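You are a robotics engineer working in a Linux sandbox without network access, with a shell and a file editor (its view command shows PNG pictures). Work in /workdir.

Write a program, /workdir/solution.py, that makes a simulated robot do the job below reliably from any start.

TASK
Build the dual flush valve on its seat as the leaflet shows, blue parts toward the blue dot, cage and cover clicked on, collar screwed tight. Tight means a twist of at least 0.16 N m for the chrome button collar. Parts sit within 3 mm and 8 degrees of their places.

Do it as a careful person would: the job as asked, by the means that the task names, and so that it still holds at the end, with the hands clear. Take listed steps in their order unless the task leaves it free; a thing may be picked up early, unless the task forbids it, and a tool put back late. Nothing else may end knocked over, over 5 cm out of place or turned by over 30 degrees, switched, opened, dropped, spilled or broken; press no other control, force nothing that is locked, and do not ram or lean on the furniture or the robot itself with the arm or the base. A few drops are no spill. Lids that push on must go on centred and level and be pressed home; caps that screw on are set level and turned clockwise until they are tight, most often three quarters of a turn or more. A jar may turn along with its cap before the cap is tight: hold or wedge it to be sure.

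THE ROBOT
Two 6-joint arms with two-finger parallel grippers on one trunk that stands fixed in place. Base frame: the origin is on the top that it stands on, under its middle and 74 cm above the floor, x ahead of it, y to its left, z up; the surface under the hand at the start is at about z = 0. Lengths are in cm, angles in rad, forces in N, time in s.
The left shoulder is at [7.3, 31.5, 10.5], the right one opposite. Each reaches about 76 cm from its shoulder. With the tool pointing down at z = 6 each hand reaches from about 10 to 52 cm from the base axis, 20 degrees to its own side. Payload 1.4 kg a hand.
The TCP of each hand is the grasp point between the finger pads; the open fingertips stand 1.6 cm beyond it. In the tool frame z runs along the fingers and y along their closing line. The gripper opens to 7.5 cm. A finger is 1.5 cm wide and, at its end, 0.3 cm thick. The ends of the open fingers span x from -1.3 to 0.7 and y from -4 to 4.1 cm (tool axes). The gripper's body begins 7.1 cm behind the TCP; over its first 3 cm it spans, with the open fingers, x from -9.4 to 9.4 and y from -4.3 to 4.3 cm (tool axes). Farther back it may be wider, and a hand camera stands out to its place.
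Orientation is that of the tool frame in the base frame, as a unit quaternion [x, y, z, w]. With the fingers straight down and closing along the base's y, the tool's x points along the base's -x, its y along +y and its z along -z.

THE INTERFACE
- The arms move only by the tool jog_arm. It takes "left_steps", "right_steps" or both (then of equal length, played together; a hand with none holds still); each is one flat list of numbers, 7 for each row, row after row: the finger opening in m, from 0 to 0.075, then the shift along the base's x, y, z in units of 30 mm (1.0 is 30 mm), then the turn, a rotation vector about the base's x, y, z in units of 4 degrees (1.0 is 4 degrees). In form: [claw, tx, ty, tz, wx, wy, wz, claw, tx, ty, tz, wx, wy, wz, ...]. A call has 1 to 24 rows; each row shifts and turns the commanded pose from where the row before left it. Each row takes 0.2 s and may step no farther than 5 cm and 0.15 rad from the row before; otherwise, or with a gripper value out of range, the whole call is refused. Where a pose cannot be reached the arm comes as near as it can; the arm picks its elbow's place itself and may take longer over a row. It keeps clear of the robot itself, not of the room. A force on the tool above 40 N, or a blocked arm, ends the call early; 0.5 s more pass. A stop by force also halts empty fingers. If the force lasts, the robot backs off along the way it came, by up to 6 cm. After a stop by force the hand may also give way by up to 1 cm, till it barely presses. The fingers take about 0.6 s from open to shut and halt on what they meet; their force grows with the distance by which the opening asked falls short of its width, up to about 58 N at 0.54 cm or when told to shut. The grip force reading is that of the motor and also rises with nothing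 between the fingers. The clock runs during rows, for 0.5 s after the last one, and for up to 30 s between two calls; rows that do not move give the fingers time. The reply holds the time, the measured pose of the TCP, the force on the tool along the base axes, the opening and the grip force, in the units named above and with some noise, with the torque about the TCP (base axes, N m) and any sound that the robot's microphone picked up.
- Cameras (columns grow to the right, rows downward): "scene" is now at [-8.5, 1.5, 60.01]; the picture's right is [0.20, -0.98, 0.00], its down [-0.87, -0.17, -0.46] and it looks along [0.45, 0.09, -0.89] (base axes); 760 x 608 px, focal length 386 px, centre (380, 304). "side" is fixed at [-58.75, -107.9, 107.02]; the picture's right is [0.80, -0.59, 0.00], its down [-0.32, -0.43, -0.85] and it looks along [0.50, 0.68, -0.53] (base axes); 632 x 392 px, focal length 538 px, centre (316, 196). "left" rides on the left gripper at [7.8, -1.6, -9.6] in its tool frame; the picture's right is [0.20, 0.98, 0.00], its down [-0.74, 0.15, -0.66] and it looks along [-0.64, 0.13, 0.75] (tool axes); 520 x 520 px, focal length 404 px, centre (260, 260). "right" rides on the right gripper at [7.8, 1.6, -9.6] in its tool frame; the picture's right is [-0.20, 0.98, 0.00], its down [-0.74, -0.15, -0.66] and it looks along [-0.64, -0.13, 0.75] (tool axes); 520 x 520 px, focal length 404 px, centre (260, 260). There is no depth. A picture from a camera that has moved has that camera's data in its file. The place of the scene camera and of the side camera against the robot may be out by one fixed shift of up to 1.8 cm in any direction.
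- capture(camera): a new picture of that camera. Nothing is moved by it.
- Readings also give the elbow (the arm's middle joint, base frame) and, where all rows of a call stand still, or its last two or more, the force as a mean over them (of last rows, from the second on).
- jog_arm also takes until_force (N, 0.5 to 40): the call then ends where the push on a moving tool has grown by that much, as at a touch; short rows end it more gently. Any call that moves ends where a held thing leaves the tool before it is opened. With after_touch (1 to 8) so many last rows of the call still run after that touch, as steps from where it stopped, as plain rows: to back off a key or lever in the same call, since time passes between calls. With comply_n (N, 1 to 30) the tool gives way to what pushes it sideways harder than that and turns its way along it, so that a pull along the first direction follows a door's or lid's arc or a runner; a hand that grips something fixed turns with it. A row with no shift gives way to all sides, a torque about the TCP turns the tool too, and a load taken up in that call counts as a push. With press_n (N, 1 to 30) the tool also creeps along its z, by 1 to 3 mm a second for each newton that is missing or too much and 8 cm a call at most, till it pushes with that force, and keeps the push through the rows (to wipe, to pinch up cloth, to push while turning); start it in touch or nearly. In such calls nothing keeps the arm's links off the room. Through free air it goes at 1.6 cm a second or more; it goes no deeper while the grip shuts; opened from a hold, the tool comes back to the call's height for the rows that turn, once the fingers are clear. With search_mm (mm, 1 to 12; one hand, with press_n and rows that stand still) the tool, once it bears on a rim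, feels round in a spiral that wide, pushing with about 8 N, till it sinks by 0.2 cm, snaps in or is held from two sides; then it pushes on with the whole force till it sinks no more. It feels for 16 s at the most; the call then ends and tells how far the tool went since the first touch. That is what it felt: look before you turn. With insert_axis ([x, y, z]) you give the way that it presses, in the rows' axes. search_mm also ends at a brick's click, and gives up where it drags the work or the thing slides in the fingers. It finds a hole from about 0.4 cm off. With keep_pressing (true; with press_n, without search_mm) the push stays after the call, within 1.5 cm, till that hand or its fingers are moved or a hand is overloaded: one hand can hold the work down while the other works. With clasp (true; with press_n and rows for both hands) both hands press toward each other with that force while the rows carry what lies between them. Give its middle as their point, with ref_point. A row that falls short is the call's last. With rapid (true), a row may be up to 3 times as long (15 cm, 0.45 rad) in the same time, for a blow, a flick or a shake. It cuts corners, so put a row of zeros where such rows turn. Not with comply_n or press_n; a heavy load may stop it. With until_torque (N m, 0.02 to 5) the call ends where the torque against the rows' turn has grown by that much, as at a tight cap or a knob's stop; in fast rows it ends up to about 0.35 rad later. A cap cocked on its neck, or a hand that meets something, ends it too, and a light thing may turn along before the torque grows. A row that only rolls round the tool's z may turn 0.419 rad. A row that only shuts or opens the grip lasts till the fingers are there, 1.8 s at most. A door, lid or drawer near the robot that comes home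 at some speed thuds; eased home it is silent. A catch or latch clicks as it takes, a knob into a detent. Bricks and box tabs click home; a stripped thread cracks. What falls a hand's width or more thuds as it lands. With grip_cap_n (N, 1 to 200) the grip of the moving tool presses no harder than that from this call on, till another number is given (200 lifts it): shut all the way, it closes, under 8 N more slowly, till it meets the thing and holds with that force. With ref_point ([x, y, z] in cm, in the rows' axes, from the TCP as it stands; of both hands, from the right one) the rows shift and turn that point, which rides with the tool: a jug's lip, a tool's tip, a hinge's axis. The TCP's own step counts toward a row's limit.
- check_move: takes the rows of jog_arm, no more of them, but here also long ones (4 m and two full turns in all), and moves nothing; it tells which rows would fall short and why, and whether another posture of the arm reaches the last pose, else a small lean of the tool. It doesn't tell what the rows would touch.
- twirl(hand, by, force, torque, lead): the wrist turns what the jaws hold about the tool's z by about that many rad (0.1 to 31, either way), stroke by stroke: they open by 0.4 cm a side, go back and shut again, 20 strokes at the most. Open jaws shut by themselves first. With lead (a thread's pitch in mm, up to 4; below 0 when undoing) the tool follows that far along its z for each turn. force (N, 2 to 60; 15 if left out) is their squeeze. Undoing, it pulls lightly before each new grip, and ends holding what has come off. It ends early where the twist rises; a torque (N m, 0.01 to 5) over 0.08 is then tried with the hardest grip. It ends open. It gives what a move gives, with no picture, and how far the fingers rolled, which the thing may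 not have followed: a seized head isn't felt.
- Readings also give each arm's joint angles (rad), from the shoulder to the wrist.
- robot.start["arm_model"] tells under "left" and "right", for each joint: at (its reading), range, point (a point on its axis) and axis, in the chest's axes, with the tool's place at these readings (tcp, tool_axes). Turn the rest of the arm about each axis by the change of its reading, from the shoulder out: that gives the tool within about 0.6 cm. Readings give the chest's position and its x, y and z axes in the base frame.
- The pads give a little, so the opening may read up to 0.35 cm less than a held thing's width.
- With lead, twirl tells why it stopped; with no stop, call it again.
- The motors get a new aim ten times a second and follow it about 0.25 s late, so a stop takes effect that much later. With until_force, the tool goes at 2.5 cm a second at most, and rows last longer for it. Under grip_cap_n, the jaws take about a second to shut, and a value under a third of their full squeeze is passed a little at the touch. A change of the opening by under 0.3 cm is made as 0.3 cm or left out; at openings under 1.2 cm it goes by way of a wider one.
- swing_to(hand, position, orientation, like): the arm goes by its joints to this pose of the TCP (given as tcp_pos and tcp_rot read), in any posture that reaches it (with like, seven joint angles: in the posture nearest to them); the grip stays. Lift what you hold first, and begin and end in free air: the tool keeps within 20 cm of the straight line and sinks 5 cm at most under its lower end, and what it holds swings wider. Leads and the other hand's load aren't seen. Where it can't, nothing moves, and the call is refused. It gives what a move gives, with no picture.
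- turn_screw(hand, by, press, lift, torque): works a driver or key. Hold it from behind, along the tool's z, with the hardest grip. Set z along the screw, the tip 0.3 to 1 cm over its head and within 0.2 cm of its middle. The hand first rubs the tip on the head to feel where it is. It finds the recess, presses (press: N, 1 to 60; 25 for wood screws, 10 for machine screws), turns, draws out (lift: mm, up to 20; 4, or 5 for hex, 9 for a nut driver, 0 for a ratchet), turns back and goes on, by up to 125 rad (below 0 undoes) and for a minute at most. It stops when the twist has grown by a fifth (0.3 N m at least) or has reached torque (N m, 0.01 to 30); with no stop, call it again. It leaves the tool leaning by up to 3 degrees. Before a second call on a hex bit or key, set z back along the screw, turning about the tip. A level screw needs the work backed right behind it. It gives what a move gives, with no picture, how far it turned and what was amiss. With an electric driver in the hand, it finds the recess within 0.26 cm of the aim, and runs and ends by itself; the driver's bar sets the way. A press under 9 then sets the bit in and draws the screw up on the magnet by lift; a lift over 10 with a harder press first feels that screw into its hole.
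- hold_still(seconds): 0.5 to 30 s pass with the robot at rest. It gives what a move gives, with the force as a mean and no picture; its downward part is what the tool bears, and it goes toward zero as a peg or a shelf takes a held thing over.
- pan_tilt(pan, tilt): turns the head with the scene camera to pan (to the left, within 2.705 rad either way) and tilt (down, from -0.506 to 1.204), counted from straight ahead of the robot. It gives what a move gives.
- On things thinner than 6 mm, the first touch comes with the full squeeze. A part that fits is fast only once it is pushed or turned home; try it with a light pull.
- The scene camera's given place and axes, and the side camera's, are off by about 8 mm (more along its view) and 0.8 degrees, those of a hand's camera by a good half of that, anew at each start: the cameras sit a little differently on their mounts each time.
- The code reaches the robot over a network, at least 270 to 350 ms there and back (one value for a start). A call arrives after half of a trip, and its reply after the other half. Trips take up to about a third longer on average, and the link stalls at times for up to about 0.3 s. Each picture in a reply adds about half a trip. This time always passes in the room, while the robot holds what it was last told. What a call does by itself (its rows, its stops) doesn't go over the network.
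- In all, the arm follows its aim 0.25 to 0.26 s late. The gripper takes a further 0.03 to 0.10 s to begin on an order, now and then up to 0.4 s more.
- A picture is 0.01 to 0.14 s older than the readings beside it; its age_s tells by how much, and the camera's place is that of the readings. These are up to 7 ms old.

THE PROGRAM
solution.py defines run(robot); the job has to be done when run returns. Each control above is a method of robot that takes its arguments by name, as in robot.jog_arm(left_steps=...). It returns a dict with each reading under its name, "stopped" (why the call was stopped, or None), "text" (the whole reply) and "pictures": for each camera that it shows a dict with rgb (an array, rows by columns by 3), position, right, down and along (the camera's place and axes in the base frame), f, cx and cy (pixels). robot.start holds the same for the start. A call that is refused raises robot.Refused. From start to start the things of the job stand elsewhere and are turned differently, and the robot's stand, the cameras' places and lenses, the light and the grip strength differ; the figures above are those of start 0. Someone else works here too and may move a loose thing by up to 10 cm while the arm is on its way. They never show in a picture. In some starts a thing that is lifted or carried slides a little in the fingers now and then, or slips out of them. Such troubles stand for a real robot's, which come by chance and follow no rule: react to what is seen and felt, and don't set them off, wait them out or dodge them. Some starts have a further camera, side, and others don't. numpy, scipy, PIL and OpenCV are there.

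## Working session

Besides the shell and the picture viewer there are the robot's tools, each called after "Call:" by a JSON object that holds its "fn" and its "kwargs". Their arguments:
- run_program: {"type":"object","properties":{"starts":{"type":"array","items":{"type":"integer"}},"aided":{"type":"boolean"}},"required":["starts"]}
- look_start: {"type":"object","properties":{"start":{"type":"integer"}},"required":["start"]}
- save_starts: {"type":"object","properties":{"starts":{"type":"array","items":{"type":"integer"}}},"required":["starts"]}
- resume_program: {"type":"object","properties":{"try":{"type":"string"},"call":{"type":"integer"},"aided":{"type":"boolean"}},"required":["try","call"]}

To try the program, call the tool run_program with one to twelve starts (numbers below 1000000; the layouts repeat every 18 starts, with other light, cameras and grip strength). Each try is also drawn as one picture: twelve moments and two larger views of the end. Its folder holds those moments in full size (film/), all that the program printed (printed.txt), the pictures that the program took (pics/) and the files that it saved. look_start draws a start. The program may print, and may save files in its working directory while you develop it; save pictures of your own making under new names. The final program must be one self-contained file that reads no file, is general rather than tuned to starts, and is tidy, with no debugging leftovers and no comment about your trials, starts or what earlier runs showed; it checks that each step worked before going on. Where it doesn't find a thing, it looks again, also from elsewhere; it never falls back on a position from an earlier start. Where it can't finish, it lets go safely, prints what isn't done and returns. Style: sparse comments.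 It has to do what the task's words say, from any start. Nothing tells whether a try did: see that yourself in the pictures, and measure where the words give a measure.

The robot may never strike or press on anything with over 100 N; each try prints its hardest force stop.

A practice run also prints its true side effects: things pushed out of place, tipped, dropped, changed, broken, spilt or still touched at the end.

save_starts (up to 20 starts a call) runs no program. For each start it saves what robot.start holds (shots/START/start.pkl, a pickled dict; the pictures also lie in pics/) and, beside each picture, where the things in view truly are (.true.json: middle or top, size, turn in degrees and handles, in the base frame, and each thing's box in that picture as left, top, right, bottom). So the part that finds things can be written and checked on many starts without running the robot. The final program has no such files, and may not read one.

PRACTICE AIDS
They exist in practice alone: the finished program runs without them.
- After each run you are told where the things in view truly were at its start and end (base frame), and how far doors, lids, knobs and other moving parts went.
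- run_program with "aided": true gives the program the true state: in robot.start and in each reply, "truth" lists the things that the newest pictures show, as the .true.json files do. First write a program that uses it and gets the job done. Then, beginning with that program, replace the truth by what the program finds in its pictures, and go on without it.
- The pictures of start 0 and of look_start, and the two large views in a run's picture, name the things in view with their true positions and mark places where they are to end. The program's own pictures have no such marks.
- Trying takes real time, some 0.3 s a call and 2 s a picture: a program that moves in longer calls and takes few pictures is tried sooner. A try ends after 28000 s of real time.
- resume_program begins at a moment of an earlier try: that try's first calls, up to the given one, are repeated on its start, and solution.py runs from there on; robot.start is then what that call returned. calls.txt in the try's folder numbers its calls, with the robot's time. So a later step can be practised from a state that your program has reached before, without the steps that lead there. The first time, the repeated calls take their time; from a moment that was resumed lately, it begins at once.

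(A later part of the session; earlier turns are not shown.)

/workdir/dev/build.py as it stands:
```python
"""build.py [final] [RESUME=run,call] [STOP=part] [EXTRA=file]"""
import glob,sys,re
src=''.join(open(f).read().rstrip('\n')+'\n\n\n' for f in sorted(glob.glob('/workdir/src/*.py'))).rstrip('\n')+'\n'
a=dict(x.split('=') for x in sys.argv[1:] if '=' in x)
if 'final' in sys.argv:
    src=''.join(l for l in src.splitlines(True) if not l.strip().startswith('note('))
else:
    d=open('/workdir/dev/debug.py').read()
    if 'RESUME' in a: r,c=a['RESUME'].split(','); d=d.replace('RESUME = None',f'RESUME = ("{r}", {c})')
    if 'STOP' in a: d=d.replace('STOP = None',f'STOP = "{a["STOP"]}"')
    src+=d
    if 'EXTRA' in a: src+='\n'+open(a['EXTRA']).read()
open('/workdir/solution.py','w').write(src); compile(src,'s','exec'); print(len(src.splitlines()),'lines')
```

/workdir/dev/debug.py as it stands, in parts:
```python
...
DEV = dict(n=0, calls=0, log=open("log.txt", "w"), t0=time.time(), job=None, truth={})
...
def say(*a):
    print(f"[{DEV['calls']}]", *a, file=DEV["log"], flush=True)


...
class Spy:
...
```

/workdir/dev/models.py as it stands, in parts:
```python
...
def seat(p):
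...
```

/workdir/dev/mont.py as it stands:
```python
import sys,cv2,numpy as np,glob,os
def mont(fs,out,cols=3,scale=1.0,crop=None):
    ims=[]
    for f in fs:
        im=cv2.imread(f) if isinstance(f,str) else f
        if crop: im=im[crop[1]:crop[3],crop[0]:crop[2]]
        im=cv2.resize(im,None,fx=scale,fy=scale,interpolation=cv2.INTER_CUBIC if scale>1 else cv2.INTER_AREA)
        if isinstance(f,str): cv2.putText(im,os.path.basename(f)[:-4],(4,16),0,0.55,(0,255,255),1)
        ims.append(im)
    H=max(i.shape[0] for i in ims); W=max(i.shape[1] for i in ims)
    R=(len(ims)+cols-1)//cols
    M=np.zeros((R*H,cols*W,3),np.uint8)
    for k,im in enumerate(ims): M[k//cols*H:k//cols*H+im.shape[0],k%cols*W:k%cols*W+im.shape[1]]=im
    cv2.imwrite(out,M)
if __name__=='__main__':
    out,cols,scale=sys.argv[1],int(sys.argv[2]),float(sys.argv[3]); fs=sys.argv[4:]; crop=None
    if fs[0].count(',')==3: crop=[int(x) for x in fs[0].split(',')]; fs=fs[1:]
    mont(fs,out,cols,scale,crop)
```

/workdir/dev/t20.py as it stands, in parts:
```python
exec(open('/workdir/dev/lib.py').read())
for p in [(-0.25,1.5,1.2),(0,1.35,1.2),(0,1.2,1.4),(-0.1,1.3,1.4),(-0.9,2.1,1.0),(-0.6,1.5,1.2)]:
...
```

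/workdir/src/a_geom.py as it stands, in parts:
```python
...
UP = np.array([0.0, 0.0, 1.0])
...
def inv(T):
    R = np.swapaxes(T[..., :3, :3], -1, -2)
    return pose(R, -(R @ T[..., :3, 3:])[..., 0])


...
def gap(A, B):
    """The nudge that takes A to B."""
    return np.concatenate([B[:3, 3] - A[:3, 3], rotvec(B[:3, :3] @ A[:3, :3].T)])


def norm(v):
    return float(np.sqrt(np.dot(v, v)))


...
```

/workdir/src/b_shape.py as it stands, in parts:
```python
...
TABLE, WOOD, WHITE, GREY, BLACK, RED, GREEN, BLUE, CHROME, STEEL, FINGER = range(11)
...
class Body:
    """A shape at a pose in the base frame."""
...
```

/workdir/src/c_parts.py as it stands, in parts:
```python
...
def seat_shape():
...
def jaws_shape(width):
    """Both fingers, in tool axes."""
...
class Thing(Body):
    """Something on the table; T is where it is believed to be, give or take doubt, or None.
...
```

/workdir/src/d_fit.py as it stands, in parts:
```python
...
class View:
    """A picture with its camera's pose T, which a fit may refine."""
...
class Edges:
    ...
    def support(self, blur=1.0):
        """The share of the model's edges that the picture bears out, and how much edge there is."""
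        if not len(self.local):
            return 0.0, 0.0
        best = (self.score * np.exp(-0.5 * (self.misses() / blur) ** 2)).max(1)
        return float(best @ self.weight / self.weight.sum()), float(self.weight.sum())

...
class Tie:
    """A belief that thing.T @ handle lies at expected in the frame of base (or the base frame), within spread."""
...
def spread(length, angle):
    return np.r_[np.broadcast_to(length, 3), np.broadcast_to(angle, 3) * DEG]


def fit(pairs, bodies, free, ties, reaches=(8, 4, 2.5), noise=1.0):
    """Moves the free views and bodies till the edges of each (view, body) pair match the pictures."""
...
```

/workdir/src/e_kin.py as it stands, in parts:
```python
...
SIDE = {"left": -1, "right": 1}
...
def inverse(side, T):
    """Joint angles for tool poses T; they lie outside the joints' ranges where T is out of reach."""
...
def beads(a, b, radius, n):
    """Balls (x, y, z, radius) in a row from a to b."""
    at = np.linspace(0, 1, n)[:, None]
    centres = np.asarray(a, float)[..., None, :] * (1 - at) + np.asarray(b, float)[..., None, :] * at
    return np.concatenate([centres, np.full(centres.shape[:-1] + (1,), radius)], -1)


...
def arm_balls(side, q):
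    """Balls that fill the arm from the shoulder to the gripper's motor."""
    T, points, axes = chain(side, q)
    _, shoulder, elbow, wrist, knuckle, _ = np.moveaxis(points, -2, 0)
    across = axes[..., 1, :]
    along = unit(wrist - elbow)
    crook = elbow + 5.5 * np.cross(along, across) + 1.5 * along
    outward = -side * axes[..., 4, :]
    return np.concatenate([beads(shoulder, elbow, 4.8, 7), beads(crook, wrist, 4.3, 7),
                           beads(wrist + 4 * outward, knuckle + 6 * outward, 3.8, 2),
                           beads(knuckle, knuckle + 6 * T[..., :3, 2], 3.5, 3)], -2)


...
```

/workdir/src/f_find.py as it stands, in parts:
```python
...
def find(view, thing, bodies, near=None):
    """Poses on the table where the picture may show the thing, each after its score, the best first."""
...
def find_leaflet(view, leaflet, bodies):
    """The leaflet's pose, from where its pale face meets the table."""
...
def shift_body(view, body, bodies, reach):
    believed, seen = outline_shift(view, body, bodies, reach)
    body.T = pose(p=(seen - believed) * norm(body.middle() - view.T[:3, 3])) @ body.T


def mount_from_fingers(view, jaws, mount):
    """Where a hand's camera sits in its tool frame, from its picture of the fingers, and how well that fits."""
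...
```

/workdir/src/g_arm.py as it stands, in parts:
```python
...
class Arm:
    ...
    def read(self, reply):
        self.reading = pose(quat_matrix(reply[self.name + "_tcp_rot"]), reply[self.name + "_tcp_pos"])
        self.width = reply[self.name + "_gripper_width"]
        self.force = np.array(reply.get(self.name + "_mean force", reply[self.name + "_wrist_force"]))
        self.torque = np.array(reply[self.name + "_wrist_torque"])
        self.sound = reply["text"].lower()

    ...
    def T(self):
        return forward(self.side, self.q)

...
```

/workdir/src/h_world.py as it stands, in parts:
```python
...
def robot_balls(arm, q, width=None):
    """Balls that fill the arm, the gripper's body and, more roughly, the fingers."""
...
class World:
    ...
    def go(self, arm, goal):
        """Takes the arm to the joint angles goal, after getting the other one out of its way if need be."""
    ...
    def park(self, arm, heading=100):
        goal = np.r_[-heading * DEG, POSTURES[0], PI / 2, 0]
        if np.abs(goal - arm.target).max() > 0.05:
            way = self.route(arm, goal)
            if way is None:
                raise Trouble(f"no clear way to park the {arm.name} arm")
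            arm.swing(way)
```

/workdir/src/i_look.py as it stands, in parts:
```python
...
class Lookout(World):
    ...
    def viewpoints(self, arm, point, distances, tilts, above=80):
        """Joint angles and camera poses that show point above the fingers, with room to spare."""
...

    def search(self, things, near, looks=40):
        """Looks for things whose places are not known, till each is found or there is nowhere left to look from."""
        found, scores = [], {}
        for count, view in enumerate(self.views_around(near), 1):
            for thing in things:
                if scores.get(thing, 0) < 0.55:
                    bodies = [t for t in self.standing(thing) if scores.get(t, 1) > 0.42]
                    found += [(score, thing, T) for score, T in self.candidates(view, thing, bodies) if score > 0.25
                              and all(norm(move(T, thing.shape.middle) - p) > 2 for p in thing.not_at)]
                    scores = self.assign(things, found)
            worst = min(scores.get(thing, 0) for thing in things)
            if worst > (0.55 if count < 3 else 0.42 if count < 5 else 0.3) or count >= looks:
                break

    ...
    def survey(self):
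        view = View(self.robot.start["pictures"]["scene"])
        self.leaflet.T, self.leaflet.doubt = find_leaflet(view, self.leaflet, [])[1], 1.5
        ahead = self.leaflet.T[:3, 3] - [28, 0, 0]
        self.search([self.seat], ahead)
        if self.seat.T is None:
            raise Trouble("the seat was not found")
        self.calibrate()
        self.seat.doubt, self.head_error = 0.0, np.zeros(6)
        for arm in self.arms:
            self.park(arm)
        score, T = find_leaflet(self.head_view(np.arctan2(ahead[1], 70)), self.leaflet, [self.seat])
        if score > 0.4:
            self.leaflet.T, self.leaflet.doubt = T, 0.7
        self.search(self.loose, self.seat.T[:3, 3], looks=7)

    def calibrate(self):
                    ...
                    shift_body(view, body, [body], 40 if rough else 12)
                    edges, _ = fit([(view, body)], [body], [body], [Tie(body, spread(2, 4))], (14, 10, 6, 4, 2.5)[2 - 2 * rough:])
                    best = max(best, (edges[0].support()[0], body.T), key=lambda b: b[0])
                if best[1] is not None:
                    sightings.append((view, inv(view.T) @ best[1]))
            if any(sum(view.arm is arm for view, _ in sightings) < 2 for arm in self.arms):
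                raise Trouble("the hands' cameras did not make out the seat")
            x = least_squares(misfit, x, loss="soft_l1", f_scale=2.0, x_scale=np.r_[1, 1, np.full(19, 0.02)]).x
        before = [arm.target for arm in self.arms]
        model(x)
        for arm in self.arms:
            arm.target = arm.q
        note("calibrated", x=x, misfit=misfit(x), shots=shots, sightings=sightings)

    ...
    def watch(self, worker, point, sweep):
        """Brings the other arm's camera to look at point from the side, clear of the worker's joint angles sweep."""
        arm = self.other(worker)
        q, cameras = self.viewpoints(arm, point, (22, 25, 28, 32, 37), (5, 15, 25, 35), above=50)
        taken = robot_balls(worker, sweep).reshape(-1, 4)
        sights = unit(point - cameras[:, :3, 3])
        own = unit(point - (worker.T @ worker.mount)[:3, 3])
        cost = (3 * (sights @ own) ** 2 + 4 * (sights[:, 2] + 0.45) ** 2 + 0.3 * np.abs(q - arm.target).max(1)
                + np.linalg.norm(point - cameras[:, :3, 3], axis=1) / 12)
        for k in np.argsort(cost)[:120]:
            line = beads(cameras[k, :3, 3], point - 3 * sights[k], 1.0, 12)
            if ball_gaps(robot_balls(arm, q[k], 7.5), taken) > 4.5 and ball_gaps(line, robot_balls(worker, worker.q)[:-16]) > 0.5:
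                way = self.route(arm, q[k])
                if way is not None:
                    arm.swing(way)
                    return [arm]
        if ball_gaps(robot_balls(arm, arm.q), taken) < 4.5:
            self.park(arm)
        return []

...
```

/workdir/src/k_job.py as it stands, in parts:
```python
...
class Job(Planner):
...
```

Call:
{"fn": "run_program", "kwargs": {"starts": [3], "aided": true}}

```text
start 3: the program ran to its end; ended at 83 s after 129 calls; force stops 0; side effects: none; picture: runs/009_start3/film.png
truly, at the start (base frame, cm): red valve washer middle [13.4, 19.7, 0.5], turned -130.0 degrees; grey lift tube middle [25.7, 31.4, 3.9], turned 112.0 degrees; blue float middle [20.4, 1.0, 2.1], turned -127.0 degrees; green float middle [47.5, -8.8, 1.3], turned -42.0 degrees; blue push rod middle [27.3, -29.6, 2.5], turned -90.0 degrees; blue dotted button middle [24.8, 9.3, 1.1], turned 151.0 degrees; green push rod middle [27.3, -33.8, 2.5], turned -90.0 degrees; green dotted button middle [20.8, -15.8, 1.1], turned -101.0 degrees; valve cage middle [42.5, -26.6, 3.1], turned -13.0 degrees; grey valve cover middle [41.0, 22.2, 1.2], turned -38.0 degrees; chrome button collar middle [50.4, -42.7, 1.7], turned -139.0 degrees; valve leaflet middle [63.0, -6.9, 13.3], turned -90.0 degrees
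truly, at the end (base frame, cm): red valve washer middle [13.4, 19.7, 0.5], turned -130.0 degrees; grey lift tube middle [25.7, 31.4, 3.9], turned 112.0 degrees; blue float middle [20.4, 1.0, 2.1], turned -127.0 degrees; green float middle [47.5, -8.8, 1.3], turned -42.0 degrees; blue push rod middle [27.3, -29.6, 2.5], turned -90.0 degrees; blue dotted button middle [24.8, 9.3, 1.1], turned 151.0 degrees; green push rod middle [27.3, -33.8, 2.5], turned -90.0 degrees; green dotted button middle [20.8, -15.8, 1.1], turned -101.0 degrees; valve cage middle [42.5, -26.6, 3.1], turned -13.0 degrees; grey valve cover middle [41.0, 22.2, 1.2], turned -38.0 degrees; chrome button collar middle [50.4, -42.7, 1.7], turned -139.0 degrees; valve leaflet middle [63.0, -6.9, 13.3], turned -90.0 degrees
```

```bash
cd /workdir && cat runs/009_start3/log.txt | cut -c1-400; cat > dev/t21.py <<'E'
exec(open('/workdir/dev/lib.py').read())
o=pickle.load(open('/workdir/runs/009_start3/probe.pkl','rb'))
class A: pass
L=A();L.side=-1;L.width=7.5;R=A();R.side=1;R.width=7.5
for qr,q,g,t in sorted(o,key=lambda x:x[2]):
    a,b=robot_balls(L,q),robot_balls(R,qr)
    d=np.linalg.norm(a[:,None,:3]-b[:,:3],axis=2)-a[:,3:]-b[:,3]
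    i,j=np.unravel_index(d.argmin(),d.shape)
    bad='other arm' in t
    print('%.1f'%g,i,j,'BAD '+t[t.find('short by'):][:34] if bad else '' , end=' | ')
E
python3 dev/t21.py
```

```text
[3] every row is in reach
[3] every row is in reach
-1.9 49 22 BAD short by 0.6 cm and 0.017 rad; no  | -1.9 40 18 BAD short by 3.5 cm and 0.157 rad; no  | -1.9 41 41 BAD short by 8.2 cm and 0.035 rad; ano | -1.9 55 42 BAD short by 0.9 cm and 0.017 rad; no  | -1.9 35 40  | -1.9 58 43 BAD short by 1.3 cm and 0.07 rad; no c | -1.9 35 17 BAD short by 1.9 cm and 0.017 rad; no  | -1.9 35 12 BAD short by 6.8 cm and 0.157 rad; no  | -1.9 40 34  | -1.8 35 17  | -1.7 35 41  | -1.7 36 42  | -1.5 18 40 BAD short by 3.1 cm and 0.052 rad; no  | -1.2 40 48  | -1.2 60 40  | -1.1 20 40  | -1.0 38 35  | -1.0 35 34 BAD short by 0.7 cm and 0.017 rad; no  | -1.0 36 40  | -0.9 12 15 BAD short by 2.8 cm and 0.017 rad; no  | -0.7 35 16 BAD short by 3.6 cm and 0.052 rad; no  | -0.6 63 48  | -0.6 31 15 BAD short by 2.1 cm and 0.035 rad; no  | -0.3 35 15  | -0.3 40 15  | -0.3 53 40  | -0.3 35 48  | -0.2 63 40  | -0.1 21 40  | -0.1 35 13 BAD short by 0.7 cm and 0.017 rad; no  | 0.1 15 15  | 0.1 40 26  | 0.2 40 49 BAD short by 0.7 cm and 0.017 rad; no  | 0.2 64 44 BAD short by 0.4 cm and 0.017 rad; no  | 0.2 21 40  | 0.3 35 15  | 0.3 35 26  | 0.7 35 40  | 0.8 39 15  | 0.8 54 41  | 0.9 39 49  | 0.9 39 22  | 1.1 37 48  | 1.1 39 40  | 1.3 50 48  | 1.4 41 48  | 1.4 35 41  | 1.4 41 44  | 1.4 15 14 BAD short by 0.3 cm and 0.0 rad; anoth | 1.6 35 41  | 1.7 35 43  | 1.8 58 40  | 1.9 36 15  | 2.0 35 42  | 2.0 35 15  | 2.3 15 12  | 2.3 35 15  | 2.3 39 40  | 2.4 35 15  | 2.4 40 44  | 2.4 35 20  | 2.7 39 40  | 2.8 40 40  | 2.9 40 41  | 3.1 35 44  | 3.1 15 12  | 3.1 54 48  | 3.2 15 15  | 3.3 37 15  | 3.4 35 40  | 3.4 35 48  |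 3.5 35 40  | 3.7 35 40  | 3.7 42 44  | 3.8 35 40  | 3.9 48 40  | 3.9 35 40  | 4.0 35 35  | 4.0 37 15  | 4.1 58 40  | 4.1 35 34  | 4.1 35 22  | 4.6 37 40  | 4.7 40 44  | 4.7 50 40  | 4.8 15 15  | 5.2 38 35  | 5.2 35 35  | 5.4 35 40  | 5.6 39 40  | 5.6 40 40  | 5.6 27 40  | 5.8 48 40  | 5.8 40 40  | 5.9 35 40  | 6.0 58 40  | 6.2 35 40  | 6.2 39 40  | 6.3 35 40  | 6.4 40 16  | 7.0 35 41  | 7.1 35 40  | 7.1 40 40  | 7.1 36 40  | 7.3 43 40  | 7.3 40 15  | 7.4 40 40  | 7.6 39 40  | 7.7 48 40  | 7.7 62 40  | 7.8 35 40  | 7.8 48 41  | 7.9 35 35  | 8.0 48 40  | 8.2 35 40  | 8.2 40 43  | 8.3 40 41  | 8.3 40 40  | 8.9 39 40  | 8.9 35 40  | 
```

```bash
cd /workdir && python3 - <<'E'
p='src/e_kin.py'; s=open(p).read()
s=s.replace("beads(shoulder, elbow, 4.8, 7), beads(crook","beads(shoulder, elbow, np.linspace([4.5], [6.0], 7), 7), beads(crook")
open(p,'w').write(s)
p='src/i_look.py'; s=open(p).read()
s=s.replace("        before = [arm.target for arm in self.arms]\n","")
s=s.replace("""        self.search([self.seat], ahead)
""","""        self.search([self.seat], ahead, sure=0.45)
""")
s=s.replace("def search(self, things, near, looks=40):","def search(self, things, near, looks=40, sure=0.55):")
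s=s.replace("if scores.get(thing, 0) < 0.55:","if scores.get(thing, 0) < sure:")
s=s.replace("if worst > (0.55 if count < 3","if worst > (sure if count < 3")
open(p,'w').write(s)
E
python3 dev/build.py
```

```text
1896 lines
```

Call:
{"fn": "run_program", "kwargs": {"starts": [3,0], "aided": true}}

```text
start 3: the program ran to its end; ended at 186 s after 64 calls; force stops 0; side effects: none; picture: runs/010_start3/film.png
truly, at the start (base frame, cm): red valve washer middle [13.4, 19.7, 0.5], turned -130.0 degrees; grey lift tube middle [25.7, 31.4, 3.9], turned 112.0 degrees; blue float middle [20.4, 1.0, 2.1], turned -127.0 degrees; green float middle [47.5, -8.8, 1.3], turned -42.0 degrees; blue push rod middle [27.3, -29.6, 2.5], turned -90.0 degrees; blue dotted button middle [24.8, 9.3, 1.1], turned 151.0 degrees; green push rod middle [27.3, -33.8, 2.5], turned -90.0 degrees; green dotted button middle [20.8, -15.8, 1.1], turned -101.0 degrees; valve cage middle [42.5, -26.6, 3.1], turned -13.0 degrees; grey valve cover middle [41.0, 22.2, 1.2], turned -38.0 degrees; chrome button collar middle [50.4, -42.7, 1.7], turned -139.0 degrees; valve leaflet middle [63.0, -6.9, 13.3], turned -90.0 degrees
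truly, at the end (base frame, cm): red valve washer middle [13.4, 19.7, 0.5], turned -130.0 degrees; grey lift tube middle [25.7, 31.4, 3.9], turned 112.0 degrees; blue float middle [20.4, 1.0, 2.1], turned -127.0 degrees; green float middle [47.5, -8.8, 1.3], turned -42.0 degrees; blue dotted button middle [24.8, 9.3, 1.1], turned 151.0 degrees; green dotted button middle [20.8, -15.8, 1.1], turned -101.0 degrees; valve cage middle [42.5, -26.6, 3.1], turned -13.0 degrees; grey valve cover middle [41.0, 22.2, 1.2], turned -38.0 degrees; chrome button collar middle [50.4, -42.7, 1.7], turned -139.0 degrees
Traceback (most recent call last):
  File "solution.py", line 1888, in run
    real_run(Spy(robot))
    ~~~~~~~~^^^^^^^^^^^^
  File "solution.py", line 1753, in run
    job.build(part)
    ~~~~~~~~~^^^^^^
  File "solution.py", line 1741, in build
    arm, goal, release = self.pick(part)
                         ~~~~~~~~~^^^^^^
  File "solution.py", line 1666, in pick
    raise Trouble(f"the jaws did not close on the {part.name}")
<run_path>.Trouble: the jaws did not close on the washer

start 0: the program ran to its end; ended at 233 s after 94 calls; force stops 0; side effects: valve washer is still touched; picture: runs/010_start0/film.png
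truly, at the start (base frame, cm): red valve washer middle [21.2, 47.9, 0.5], turned -165.0 degrees; grey lift tube middle [39.7, 27.7, 3.9], turned 123.0 degrees; blue float middle [15.9, 6.0, 2.1], turned -40.0 degrees; green float middle [14.7, 19.5, 1.3], turned 11.0 degrees; blue push rod middle [22.3, -4.6, 2.5], turned -90.0 degrees; blue dotted button middle [20.5, 39.5, 1.1], turned 121.0 degrees; green push rod middle [22.3, -8.8, 2.5], turned -90.0 degrees; green dotted button middle [31.3, -0.9, 1.1], turned 161.0 degrees; valve cage middle [47.7, -20.1, 3.1], turned -129.0 degrees; grey valve cover middle [38.1, 49.5, 1.2], turned -151.0 degrees; chrome button collar middle [3.4, 10.0, 1.7], turned 144.0 degrees
truly, at the end (base frame, cm): red valve washer middle [28.1, 17.1, 4.1], turned 122.0 degrees; grey lift tube middle [39.7, 27.7, 3.9], turned 123.0 degrees; blue float middle [15.9, 6.0, 2.1], turned -40.0 degrees; green float middle [14.7, 19.5, 1.3], turned 11.0 degrees; blue push rod middle [22.3, -4.6, 2.5], turned -90.0 degrees; blue dotted button middle [20.5, 39.5, 1.1], turned 121.0 degrees; green push rod middle [22.3, -8.8, 2.5], turned -90.0 degrees; green dotted button middle [31.3, -0.9, 1.1], turned 161.0 degrees; valve cage middle [47.7, -20.1, 3.1], turned -129.0 degrees; grey valve cover middle [38.1, 49.5, 1.2], turned -151.0 degrees; chrome button collar middle [3.4, 10.0, 1.7], turned 144.0 degrees; valve leaflet middle [57.9, 24.6, 13.3], turned -89.0 degrees
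Traceback (most recent call last):
  File "solution.py", line 1888, in run
    real_run(Spy(robot))
    ~~~~~~~~^^^^^^^^^^^^
  File "solution.py", line 1753, in run
    job.build(part)
    ~~~~~~~~~^^^^^^
  File "solution.py", line 1745, in build
    self.fit_part(arm, goal, release)
    ~~~~~~~~~~~~~^^^^^^^^^^^^^^^^^^^^
  File "solution.py", line 1715, in fit_part
    for level in [part.entry - 1.0] * (part.entry - 1.0 > release + 0.5) + [release]:
                 ~~~~~~~~~~~~~~~~~~~^~~~~~~~~~~~~~~~~~~~~~~~~~~~~~~~~~~~
TypeError: can't multiply sequence by non-int of type 'numpy.bool'
```

```bash
cd /workdir && grep -v '^ \{2,\}[Fr~a-z]' runs/010_start3/log.txt | cut -c1-600; grep -v '^ \{2,\}[Fr~a-z]' runs/010_start0/log.txt | cut -c1-600; ls runs/010_start0 runs/010_start3; python3 - <<'E'
import cv2,glob,numpy as np
ims=[cv2.imread(f) for f in sorted(glob.glob('/workdir/runs/010_start3/o*.jpg'))+sorted(glob.glob('/workdir/runs/010_start0/o*.jpg'))[:1]]
cv2.imwrite('/workdir/v/a.jpg',np.hstack(ims))
E
```

```text
[34] calibrated 10 seat [32.93 -9.4   1.56] L [  3.  19. -52.  67.   8.  35.  -2.   0.  -2.] R [-45.  -4.  36.  17.  -7. -41. -11.  -5.   3.] rms [2.9 2.2 1.6mm 0.2 0.4 0.1deg]
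[57] found {'leaflet': [62.9, -8.4], 'seat': [32.9, -9.4], 'rod stand': [29.2, -30.5], 'nest': [35.7, 5.6], 'washer': [13.3, 18.9], 'lift tube': [25.8, 30.5], 'cage': [41.9, -27.9], 'blue float': [20.0, -0.1], 'green float': [47.1, -10.1], 'cover': [41.2, 21.1], 'blue push rod': [26.6, -30.8], 'green push rod': [26.5, -35.0], 'collar': [49.3, -44.0], 'blue button': [20.2, -17.0], 'green button': [24.6, 8.2]}
[57] ===== washer 78s
[57] plan washer left cost 1.1+1.6 tilt 15 tcp z 2.01 at [13.31 18.89 -0.  ] 0.3 []
[59] inspect washer score 0.83 edges 0.81 169 moved [0.9 1.5 4.9mm -0.0 0.4 0.0deg] z 0.49
[61]   at grasp {} [3.5 -2.7 -6.0mm -0.7 -0.9 0.6deg] F [-1.1  1.3 13.8] M [-0.18  0.11  0.  ] w 6.97 []
[64] Traceback (most recent call last):
<run_path>.Trouble: the jaws did not close on the washer

[64] end 85s
[36] calibrated 10 seat [29.14 18.    1.61] L [-59.   4. -14.  10. -13. -77.   1.  -2.  -6.] R [ 16.  13. -40. -52. -19.  -1.  11.   6.   0.] rms [1.7 1.3 0.7mm 0.2 0.4 0.1deg]
[60] found {'leaflet': [59.1, 26.8], 'seat': [29.1, 18.0], 'rod stand': None, 'nest': [31.3, 33.1], 'washer': [21.0, 48.9], 'lift tube': [40.2, 29.3], 'cage': [50.2, -18.7], 'blue float': [16.9, 6.9], 'green float': [15.3, 20.3], 'cover': [37.9, 51.0], 'blue push rod': [23.8, -3.7], 'green push rod': [23.9, -7.9], 'collar': [4.2, 10.5], 'blue button': [32.7, 0.2], 'green button': [20.5, 40.4]}
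[60] ===== washer 81s
[60] plan washer left cost 0.8+1.2 tilt -0 tcp z 2.00 at [20.95 48.87 -0.  ] 0.15 []
[62] inspect washer score 0.72 edges 0.64 162 moved [-9.0 5.2 0.9mm 0.8 0.5 0.0deg] z 0.09
[64]   at grasp {} [0.9 -1.6 0.2mm 0.3 -0.0 0.1deg] F [-0.5 -0.5  1. ] M [-0.02  0.01  0.01] w 7.01 []
[65]   gripped {}  F [0.19 0.67 1.46] M [-0.01  0.   -0.02] w 4.61 []
[74] held washer own 0.68/159 0.55/44 base 0.68/415 0.67/282 grip [-0.5 0.4 1.8mm 0.5 -0.5 -0.2deg] local [-0.0 0.5 -1.1mm -0.1 -0.0 -0.1deg]
[74]   hover washer [1.0 -0.1 1.7mm 0.6 -0.0 -0.0deg]
[79] held washer own 0.69/159 0.59/44 base 0.68/417 0.66/285 grip [0.0 0.0 -0.0mm 0.1 -0.0 0.7deg] local [-0.1 0.7 -1.0mm -0.2 -0.0 -0.1deg]
[79]   hover washer [1.7 -1.1 1.0mm 0.0 -0.3 0.0deg]
[84] held washer own 0.69/159 0.57/44 base 0.69/416 0.67/286 grip [0.0 0.0 -0.0mm 0.1 -0.1 0.8deg] local [0.1 0.7 -1.1mm -0.2 -0.0 -0.1deg]
[84]   hover washer [1.8 -1.6 1.0mm 0.2 -0.3 -0.0deg]
[89] held washer own 0.67/161 0.59/43 base 0.69/421 0.67/286 grip [-0.1 -0.0 0.1mm -0.0 -0.1 0.7deg] local [0.1 0.6 -1.0mm -0.2 0.0 -0.1deg]
[89]   hover washer [2.4 -2.1 1.1mm -0.0 -0.1 0.0deg]
[94] held washer own 0.69/161 0.56/43 base 0.69/413 0.66/286 grip [-0.0 -0.0 0.0mm -0.1 0.0 0.4deg] local [0.0 0.9 -1.1mm -0.2 0.0 -0.1deg]
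[94]   hover washer [1.7 -2.8 1.3mm -0.1 -0.3 -0.0deg]
[94] Traceback (most recent call last):
TypeError: can't multiply sequence by non-int of type 'numpy.bool'

[94] end 116s
runs/010_start0:
calls.txt
film
film.png
log.txt
o0062_inspect_washer.jpg
o0074_held_washer.jpg
o0079_held_washer.jpg
o0084_held_washer.jpg
o0089_held_washer.jpg
o0094_held_washer.jpg
pics
printed.txt
solution.py
start.pkl
states.pkl

runs/010_start3:
calls.txt
film
film.png
log.txt
o0059_inspect_washer.jpg
pics
printed.txt
solution.py
start.pkl
states.pkl
```

View /workdir/v/a.jpg

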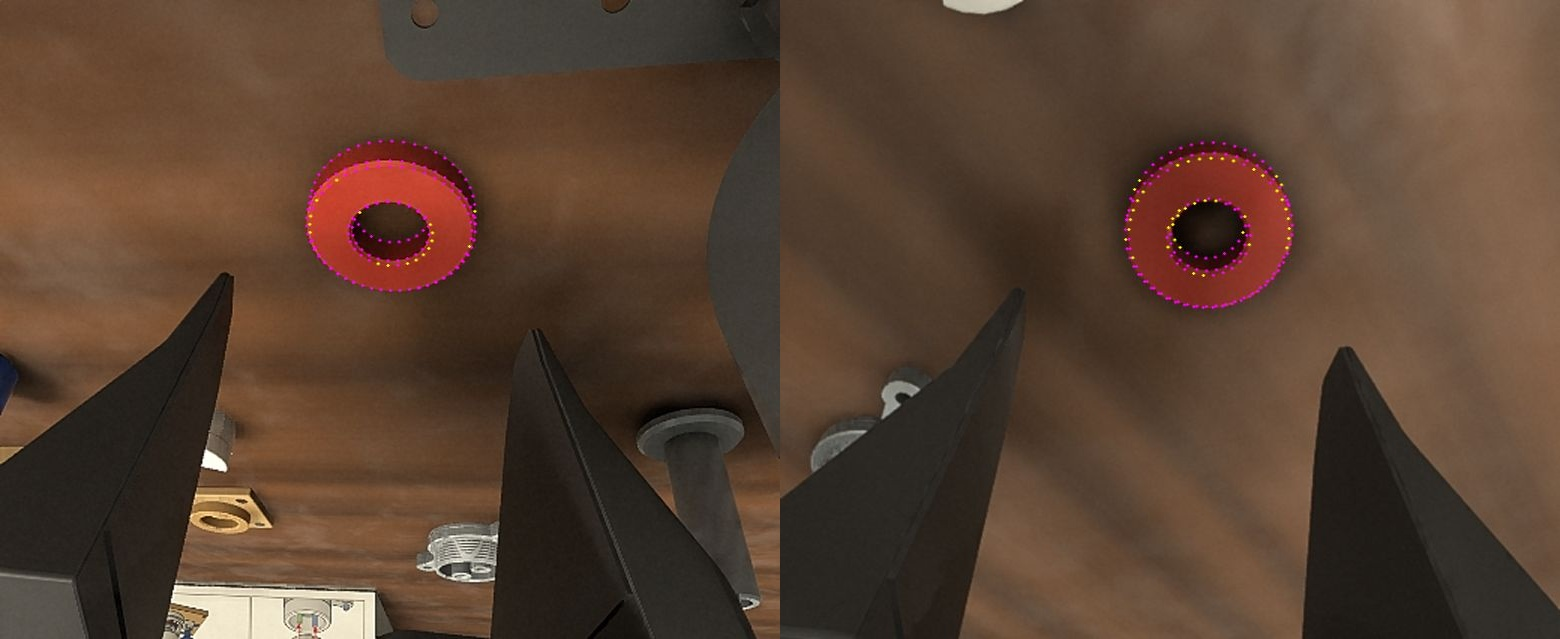

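```bash
cd /workdir && cat > dev/ex7.py <<'E'
def run(robot):
    job = Job(Spy(robot))
    out = []
    try:
        view = View(robot.start["pictures"]["scene"])
        job.leaflet.T, job.leaflet.doubt = find_leaflet(view, job.leaflet, [])[1], 1.5
        job.search([job.seat], job.leaflet.T[:3, 3] - [28, 0, 0], sure=0.45)
        for arm in job.arms:
            q, _ = job.viewpoints(arm, job.seat.T[:3, 3] + UP, (20, 23, 28, 34), (-10, 0, 10, 20, 30))
            chosen = [q[np.abs(q - np.median(q, 0)).sum(1).argmin()]]
            for _ in range(21):
                chosen.append(q[np.linalg.norm((q[:, None] - chosen) * [2, 1.5, 1.5, 1, 1.5, 0.7], axis=2).min(1).argmax()])
            for goal in chosen + chosen[:3]:
                before = arm.target
                job.go(arm, goal)
                pic = job.robot.capture(camera=arm.name)["pictures"][arm.name]
                out.append(dict(arm=arm.name, pic=pic, mount=arm.given_mount, before=before, goal=goal, seat=job.seat.T, width=arm.width, truth=dict(DEV["truth"])))
            job.park(arm)
    except Exception:
        say(traceback.format_exc())
    pickle.dump(out, open("probe.pkl", "wb"))
E
python3 dev/build.py EXTRA=dev/ex7.py
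```

```text
1918 lines
```

Call:
{"fn": "run_program", "kwargs": {"starts": [3,0], "aided": true}}

```text
start 3: the program ran to its end; ended at 278 s after 120 calls; force stops 0; side effects: none; picture: runs/011_start3/film.png
truly, at the start (base frame, cm): red valve washer middle [13.4, 19.7, 0.5], turned -130.0 degrees; grey lift tube middle [25.7, 31.4, 3.9], turned 112.0 degrees; blue float middle [20.4, 1.0, 2.1], turned -127.0 degrees; green float middle [47.5, -8.8, 1.3], turned -42.0 degrees; blue push rod middle [27.3, -29.6, 2.5], turned -90.0 degrees; blue dotted button middle [24.8, 9.3, 1.1], turned 151.0 degrees; green push rod middle [27.3, -33.8, 2.5], turned -90.0 degrees; green dotted button middle [20.8, -15.8, 1.1], turned -101.0 degrees; valve cage middle [42.5, -26.6, 3.1], turned -13.0 degrees; grey valve cover middle [41.0, 22.2, 1.2], turned -38.0 degrees; chrome button collar middle [50.4, -42.7, 1.7], turned -139.0 degrees; valve leaflet middle [63.0, -6.9, 13.3], turned -90.0 degrees
truly, at the end (base frame, cm): red valve washer middle [13.4, 19.7, 0.5], turned -130.0 degrees; grey lift tube middle [25.7, 31.4, 3.9], turned 112.0 degrees; blue float middle [20.4, 1.0, 2.1], turned -127.0 degrees; green float middle [47.5, -8.8, 1.3], turned -42.0 degrees; blue push rod middle [27.3, -29.6, 2.5], turned -90.0 degrees; blue dotted button middle [24.8, 9.3, 1.1], turned 151.0 degrees; green push rod middle [27.3, -33.8, 2.5], turned -90.0 degrees; green dotted button middle [20.8, -15.8, 1.1], turned -101.0 degrees; valve cage middle [42.5, -26.6, 3.1], turned -13.0 degrees; grey valve cover middle [41.0, 22.2, 1.2], turned -38.0 degrees; chrome button collar middle [50.4, -42.7, 1.7], turned -139.0 degrees

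start 0: the program ran to its end; ended at 306 s after 124 calls; force stops 0; side effects: none; picture: runs/011_start0/film.png
truly, at the start (base frame, cm): red valve washer middle [21.2, 47.9, 0.5], turned -165.0 degrees; grey lift tube middle [39.7, 27.7, 3.9], turned 123.0 degrees; blue float middle [15.9, 6.0, 2.1], turned -40.0 degrees; green float middle [14.7, 19.5, 1.3], turned 11.0 degrees; blue push rod middle [22.3, -4.6, 2.5], turned -90.0 degrees; blue dotted button middle [20.5, 39.5, 1.1], turned 121.0 degrees; green push rod middle [22.3, -8.8, 2.5], turned -90.0 degrees; green dotted button middle [31.3, -0.9, 1.1], turned 161.0 degrees; valve cage middle [47.7, -20.1, 3.1], turned -129.0 degrees; grey valve cover middle [38.1, 49.5, 1.2], turned -151.0 degrees; chrome button collar middle [3.4, 10.0, 1.7], turned 144.0 degrees
truly, at the end (base frame, cm): red valve washer middle [21.2, 47.9, 0.5], turned -165.0 degrees; grey lift tube middle [39.7, 27.7, 3.9], turned 123.0 degrees; blue float middle [15.9, 6.0, 2.1], turned -40.0 degrees; green float middle [14.7, 19.5, 1.3], turned 11.0 degrees; blue push rod middle [22.3, -4.6, 2.5], turned -90.0 degrees; blue dotted button middle [20.5, 39.5, 1.1], turned 121.0 degrees; green push rod middle [22.3, -8.8, 2.5], turned -90.0 degrees; green dotted button middle [31.3, -0.9, 1.1], turned 161.0 degrees; valve cage middle [47.7, -20.1, 3.1], turned -129.0 degrees; grey valve cover middle [38.1, 49.5, 1.2], turned -151.0 degrees; chrome button collar middle [3.4, 10.0, 1.7], turned 144.0 degrees
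```

```bash
cd /workdir && cat > dev/t22.py <<'E'
exec(open('/workdir/dev/lib.py').read())
run=sys.argv[1]
o=pickle.load(open(f'/workdir/runs/{run}/probe.pkl','rb'))
seat=Thing("seat",seat_shape(),WOOD,1)
res=[]
for s in o:
    v=View(s['pic']); side=SIDE[s['arm']]
    j=inverse(side,v.T@inv(s['mount'])); v.arm=1; v.size[1]*=0.82
    jaws=jaws_shape(round(s['width'],1))
    m,e=mount_from_fingers(v,jaws,s['mount'])
    v.screens=[(jaws,inv(m))]
    best=(0.4,None)
    for T in [s['seat']]+[T for _,T in find(v,seat,[],s['seat'][:3,3])[:1]]:
        b=Body(seat.shape,T); shift_body(v,b,[b],40)
        e,C=fit([(v,b)],[b],[b],[Tie(b,spread(2,4))],(14,10,6,4,2.5,2))
        if e[0].support()[0]>best[0]: best=(e[0].support()[0],b.T,C,e[0].support()[1])
    if best[1] is None: print('lost'); continue
    res.append(dict(side=side,j=j,mount=m,given=s['mount'],seen=inv(v.T)@best[1],C=best[2],T=v.T,before=s['before'],goal=s['goal'],support=best[0],pic=s['pic'],width=s['width']))
    print(s['arm'],j,'%.2f %.0f'%(best[0],best[3]),best[1][:3,3],np.sqrt(np.diag(best[2]))*np.r_[10,10,10,57,57,57],'mount',gap(s['mount'],m)*np.r_[10,10,10,57,57,57])
pickle.dump(res,open(f'/workdir/runs/{run}/sight.pkl','wb'))
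E
python3 dev/t22.py 011_start3 > /tmp/a.txt & python3 dev/t22.py 011_start0 > /tmp/b.txt; wait; cut -c1-220 /tmp/a.txt
```

```text
left [1.02 0.18 1.63 0.99 1.58 0.04] 0.71 455 [ 33.24 -10.4    0.33] [0.22 0.21 0.22 0.11 0.14 0.09] mount [ 4.73  0.61 -5.34  0.16 -0.03 -0.07]
left [1.35 0.56 1.18 1.31 2.08 1.39] 0.69 412 [33.4  -9.97  0.06] [0.3  0.08 0.15 0.11 0.11 0.17] mount [ 4.61  0.39 -5.57  0.11  0.04 -0.15]
left [ 0.62  0.44  1.36  1.25  1.06 -1.39] 0.71 407 [33.01 -9.78  0.13] [0.12 0.28 0.16 0.09 0.12 0.09] mount [ 4.43  0.73 -5.1   0.13  0.12 -0.03]
left [ 0.64 -0.07  1.87  1.    1.18 -0.8 ] 0.72 352 [ 33.15 -10.26   0.51] [0.14 0.51 0.27 0.12 0.16 0.1 ] mount [ 4.8   0.57 -5.38  0.14 -0.06 -0.08]
left [ 0.96  0.57  1.15  1.27  1.48 -0.55] 0.73 544 [ 32.99 -10.05  -0.04] [0.07 0.12 0.13 0.08 0.12 0.05] mount [ 4.61  0.47 -5.48  0.11  0.04 -0.11]
left [1.05 0.69 0.96 1.39 1.7  0.85] 0.73 512 [33.4  -9.84 -0.12] [0.12 0.05 0.12 0.13 0.1  0.11] mount [ 4.7   0.44 -5.54  0.12 -0.04 -0.13]
left [ 1.27 -0.14  1.94  0.89  1.84  0.5 ] 0.68 353 [ 33.18 -10.71   0.7 ] [0.54 0.36 0.32 0.14 0.16 0.18] mount [ 4.59  0.65 -5.3   0.16  0.04 -0.07]
left [1.28 0.22 1.41 1.26 1.82 0.78] 0.71 398 [ 33.2  -10.63   0.18] [0.4  0.17 0.31 0.16 0.16 0.18] mount [ 4.63  0.48 -5.51  0.14  0.03 -0.12]
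left [ 0.88 -0.02  1.95  0.72  1.39 -0.32] 0.72 421 [ 33.39 -10.25   0.72] [0.17 0.3  0.17 0.09 0.12 0.09] mount [ 4.72  0.6  -5.35  0.16 -0.03 -0.09]
left [ 0.78  0.11  1.55  1.22  1.34 -0.7 ] 0.70 394 [ 33.29 -10.19   0.25] [0.13 0.39 0.31 0.13 0.18 0.09] mount [ 4.76  0.55 -5.47  0.16 -0.03 -0.11]
left [ 1.06 -0.25  2.03  0.85  1.61  0.06] 0.70 353 [ 33.24 -10.61   0.86] [0.41 0.47 0.32 0.13 0.16 0.15] mount [ 4.58  0.79 -5.2   0.22  0.04 -0.05]
left [ 0.53  0.15  1.62  1.18  1.08 -1.19] 0.69 345 [33.21 -9.88  0.18] [0.1  0.5  0.27 0.11 0.16 0.11] mount [ 4.8   0.56 -5.19  0.12 -0.07 -0.08]
left [1.47 0.31 1.42 1.25 2.06 1.22] 0.67 369 [ 33.21 -10.44   0.17] [0.46 0.12 0.24 0.15 0.14 0.24] mount [ 4.61  0.43 -5.47  0.13  0.04 -0.15]
left [1.27 0.15 1.76 0.85 1.94 0.74] 0.68 409 [ 33.59 -10.18   0.5 ] [0.34 0.15 0.18 0.12 0.12 0.18] mount [ 4.62  0.67 -5.12  0.14  0.   -0.05]
left [1.06 0.48 1.14 1.36 1.63 0.33] 0.71 505 [ 33.45 -10.17  -0.09] [0.19 0.12 0.22 0.13 0.15 0.1 ] mount [ 4.62  0.41 -5.57  0.12  0.04 -0.15]
left [ 0.68  0.26  1.35  1.37  1.27 -1.06] 0.67 378 [33.15 -9.91  0.16] [0.1  0.41 0.32 0.13 0.19 0.1 ] mount [ 4.71  0.54 -5.4   0.14 -0.02 -0.1 ]
left [1.18 0.09 1.57 1.18 1.72 0.43] 0.71 389 [ 33.23 -10.65   0.37] [0.41 0.27 0.35 0.15 0.18 0.15] mount [ 4.63  0.48 -5.36  0.13  0.01 -0.12]
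left [ 0.73  0.49  1.18  1.38  1.24 -1.28] 0.69 447 [33.04 -9.83  0.  ] [0.1  0.23 0.2  0.1  0.15 0.08] mount [ 4.48  0.61 -5.    0.16  0.06 -0.11]
left [ 0.9   0.02  1.64  1.16  1.46 -0.32] 0.70 389 [ 33.17 -10.46   0.46] [0.22 0.39 0.33 0.14 0.18 0.11] mount [ 4.64  0.54 -5.35  0.13  0.01 -0.1 ]
left [1.22 0.44 1.26 1.25 1.87 1.  ] 0.70 443 [ 33.39 -10.15   0.07] [0.24 0.08 0.17 0.15 0.12 0.17] mount [ 4.6   0.43 -5.5   0.1   0.05 -0.12]
left [1.33 0.34 1.52 1.05 2.04 1.08] 0.68 398 [ 33.42 -10.18   0.32] [0.29 0.09 0.15 0.13 0.11 0.21] mount [ 4.63  0.46 -5.43  0.12  0.03 -0.12]
left [1.16 0.01 1.92 0.73 1.78 0.39] 0.69 414 [ 33.56 -10.32   0.67] [0.31 0.2  0.18 0.1  0.12 0.13] mount [ 4.63  0.59 -5.31  0.14  0.01 -0.09]
left [1.02 0.17 1.63 0.99 1.58 0.04] 0.73 461 [ 33.4  -10.27   0.34] [0.21 0.2  0.21 0.11 0.14 0.09] mount [ 4.77  0.79 -5.22  0.21 -0.05 -0.03]
left [1.35 0.56 1.17 1.32 2.09 1.4 ] 0.69 415 [33.4  -9.95  0.06] [0.3  0.08 0.16 0.11 0.12 0.17] mount [ 4.61  0.39 -5.56  0.11  0.04 -0.15]
left [ 0.61  0.44  1.36  1.24  1.06 -1.39] 0.72 412 [33.02 -9.73  0.15] [0.11 0.27 0.16 0.08 0.12 0.08] mount [ 4.46  0.75 -5.2   0.13  0.11 -0.01]
right [ 0.74 -0.06  1.8   1.23  1.58  0.05] 0.72 506 [33.23 -7.61  1.08] [0.18 0.09 0.2  0.12 0.15 0.09] mount [-6.44 -1.63  5.88 -0.43  0.35 -0.42]
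right [-0.01 -0.21  1.96  1.34  1.05 -1.47] 0.69 377 [33.99 -9.27  0.22] [0.15 0.42 0.25 0.11 0.15 0.1 ] mount [-6.44 -1.55  5.93 -0.46  0.35 -0.36]
right [ 1.38 -0.34  2.06  1.22  2.06  1.16] 0.67 384 [32.17 -6.72  1.11] [0.42 0.11 0.22 0.14 0.14 0.22] mount [-6.47 -1.59  6.06 -0.43  0.35 -0.39]
right [ 0.72  0.2   1.65  1.29  1.57 -1.81] 0.73 524 [34.17 -7.77  0.9 ] [0.05 0.06 0.12 0.1  0.11 0.05] mount [-6.38 -1.58  5.95 -0.42  0.33 -0.41]
right [0.66 0.26 1.58 1.3  1.57 1.79] 0.72 515 [33.29 -6.82  0.76] [0.06 0.07 0.13 0.09 0.13 0.05] mount [-6.46 -1.55  5.81 -0.44  0.37 -0.38]
right [ 1.01 -0.48  2.29  0.88  1.85  0.51] 0.66 441 [32.67 -7.35  1.4 ] [0.3  0.12 0.15 0.1  0.11 0.15] mount [-6.42 -1.66  6.09 -0.45  0.33 -0.43]
right [1.06 0.12 1.68 1.29 1.92 1.4 ] 0.69 495 [32.49 -6.52  0.82] [0.2  0.08 0.16 0.1  0.11 0.1 ] mount [-6.48 -1.53  6.03 -0.42  0.35 -0.37]
right [ 0.31 -0.4   2.22  0.97  1.17 -0.84] 0.69 439 [33.75 -8.67  0.9 ] [0.17 0.25 0.16 0.08 0.11 0.08] mount [-6.42 -1.63  6.   -0.44  0.34 -0.42]
right [ 0.34  0.02  1.77  1.28  1.22 -1.4 ] 0.69 468 [33.98 -8.49  0.47] [0.07 0.2  0.16 0.09 0.13 0.06] mount [-6.32 -1.53  6.15 -0.4   0.26 -0.4 ]
right [ 0.54 -0.45  2.    1.27  1.43 -0.39] 0.71 410 [33.72 -8.21  1.29] [0.31 0.28 0.31 0.13 0.17 0.12] mount [-6.45 -1.58  5.89 -0.43  0.37 -0.4 ]
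right [ 0.74  0.24  1.6   1.29  1.57 -0.74] 0.75 583 [33.35 -7.97  0.86] [0.06 0.07 0.11 0.08 0.13 0.04] mount [-6.35 -1.56  5.92 -0.41  0.32 -0.4 ]
right [0.69 0.3  1.53 1.32 1.57 0.52] 0.72 534 [32.86 -7.59  0.74] [0.08 0.05 0.12 0.13 0.11 0.08] mount [-6.45 -1.53  5.83 -0.44  0.34 -0.36]
right [ 0.98 -0.15  1.94  1.11  1.82  0.77] 0.69 463 [32.71 -7.06  1.19] [0.21 0.07 0.15 0.13 0.11 0.16] mount [-6.49 -1.57  5.91 -0.44  0.37 -0.38]
right [ 0.79 -0.47  2.01  1.25  1.61  0.1 ] 0.71 414 [33.36 -7.78  1.47] [0.36 0.21 0.29 0.14 0.16 0.14] mount [-6.42 -1.66  5.99 -0.47  0.34 -0.42]
right [0.8  0.18 1.68 1.2  1.73 1.14] 0.73 576 [32.86 -6.92  0.83] [0.1  0.04 0.1  0.08 0.1  0.06] mount [-6.52 -1.46  5.78 -0.42  0.41 -0.33]
right [0.55 0.37 1.46 1.39 1.41 1.16] 0.74 508 [32.98 -7.28  0.72] [0.07 0.04 0.13 0.11 0.14 0.05] mount [-6.31 -1.45  5.96 -0.38  0.28 -0.38]
right [ 0.56  0.    1.73  1.3   1.44 -0.92] 0.71 513 [33.93 -8.21  0.95] [0.09 0.16 0.19 0.1  0.15 0.06] mount [-6.38 -1.55  5.95 -0.42  0.32 -0.39]
right [ 1.23 -0.59  2.21  1.14  1.94  0.72] 0.63 378 [32.67 -7.08  1.43] [0.48 0.17 0.25 0.13 0.16 0.19] mount [-6.45 -1.67  6.07 -0.46  0.36 -0.43]
right [ 0.34 -0.34  1.93  1.32  1.31 -0.84] 0.69 410 [34.07 -8.66  0.95] [0.22 0.32 0.3  0.13 0.17 0.1 ] mount [-6.35 -1.46  6.1  -0.39  0.27 -0.37]
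right [ 0.09 -0.49  2.14  1.23  1.11 -1.07] 0.69 374 [33.94 -9.14  0.7 ] [0.27 0.42 0.27 0.11 0.15 0.11] mount [-6.38 -1.65  6.1  -0.45  0.29 -0.42]
right [ 0.21 -0.19  2.07  1.09  1.07 -1.24] 0.68 408 [33.79 -8.76  0.48] [0.12 0.27 0.16 0.08 0.12 0.08] mount [-6.34 -1.58  6.1  -0.43  0.28 -0.4 ]
right [ 1.15 -0.29  2.15  0.97  2.    0.91] 0.66 427 [32.43 -6.96  1.15] [0.26 0.08 0.13 0.12 0.1  0.19] mount [-6.47 -1.62  5.98 -0.44  0.38 -0.41]
right [ 0.74 -0.06  1.8   1.23  1.59  0.05] 0.72 505 [33.26 -7.76  1.06] [0.19 0.1  0.2  0.12 0.15 0.09] mount [-6.43 -1.64  5.91 -0.44  0.34 -0.43]
right [-0.02 -0.22  1.96  1.35  1.05 -1.48] 0.68 377 [33.96 -9.28  0.15] [0.15 0.43 0.26 0.11 0.15 0.09] mount [-6.42 -1.57  6.04 -0.45  0.33 -0.38]
right [ 1.38 -0.34  2.06  1.22  2.06  1.16] 0.67 383 [32.2  -6.73  1.12] [0.42 0.11 0.22 0.14 0.13 0.22] mount [-6.48 -1.57  6.09 -0.43  0.35 -0.38]
```

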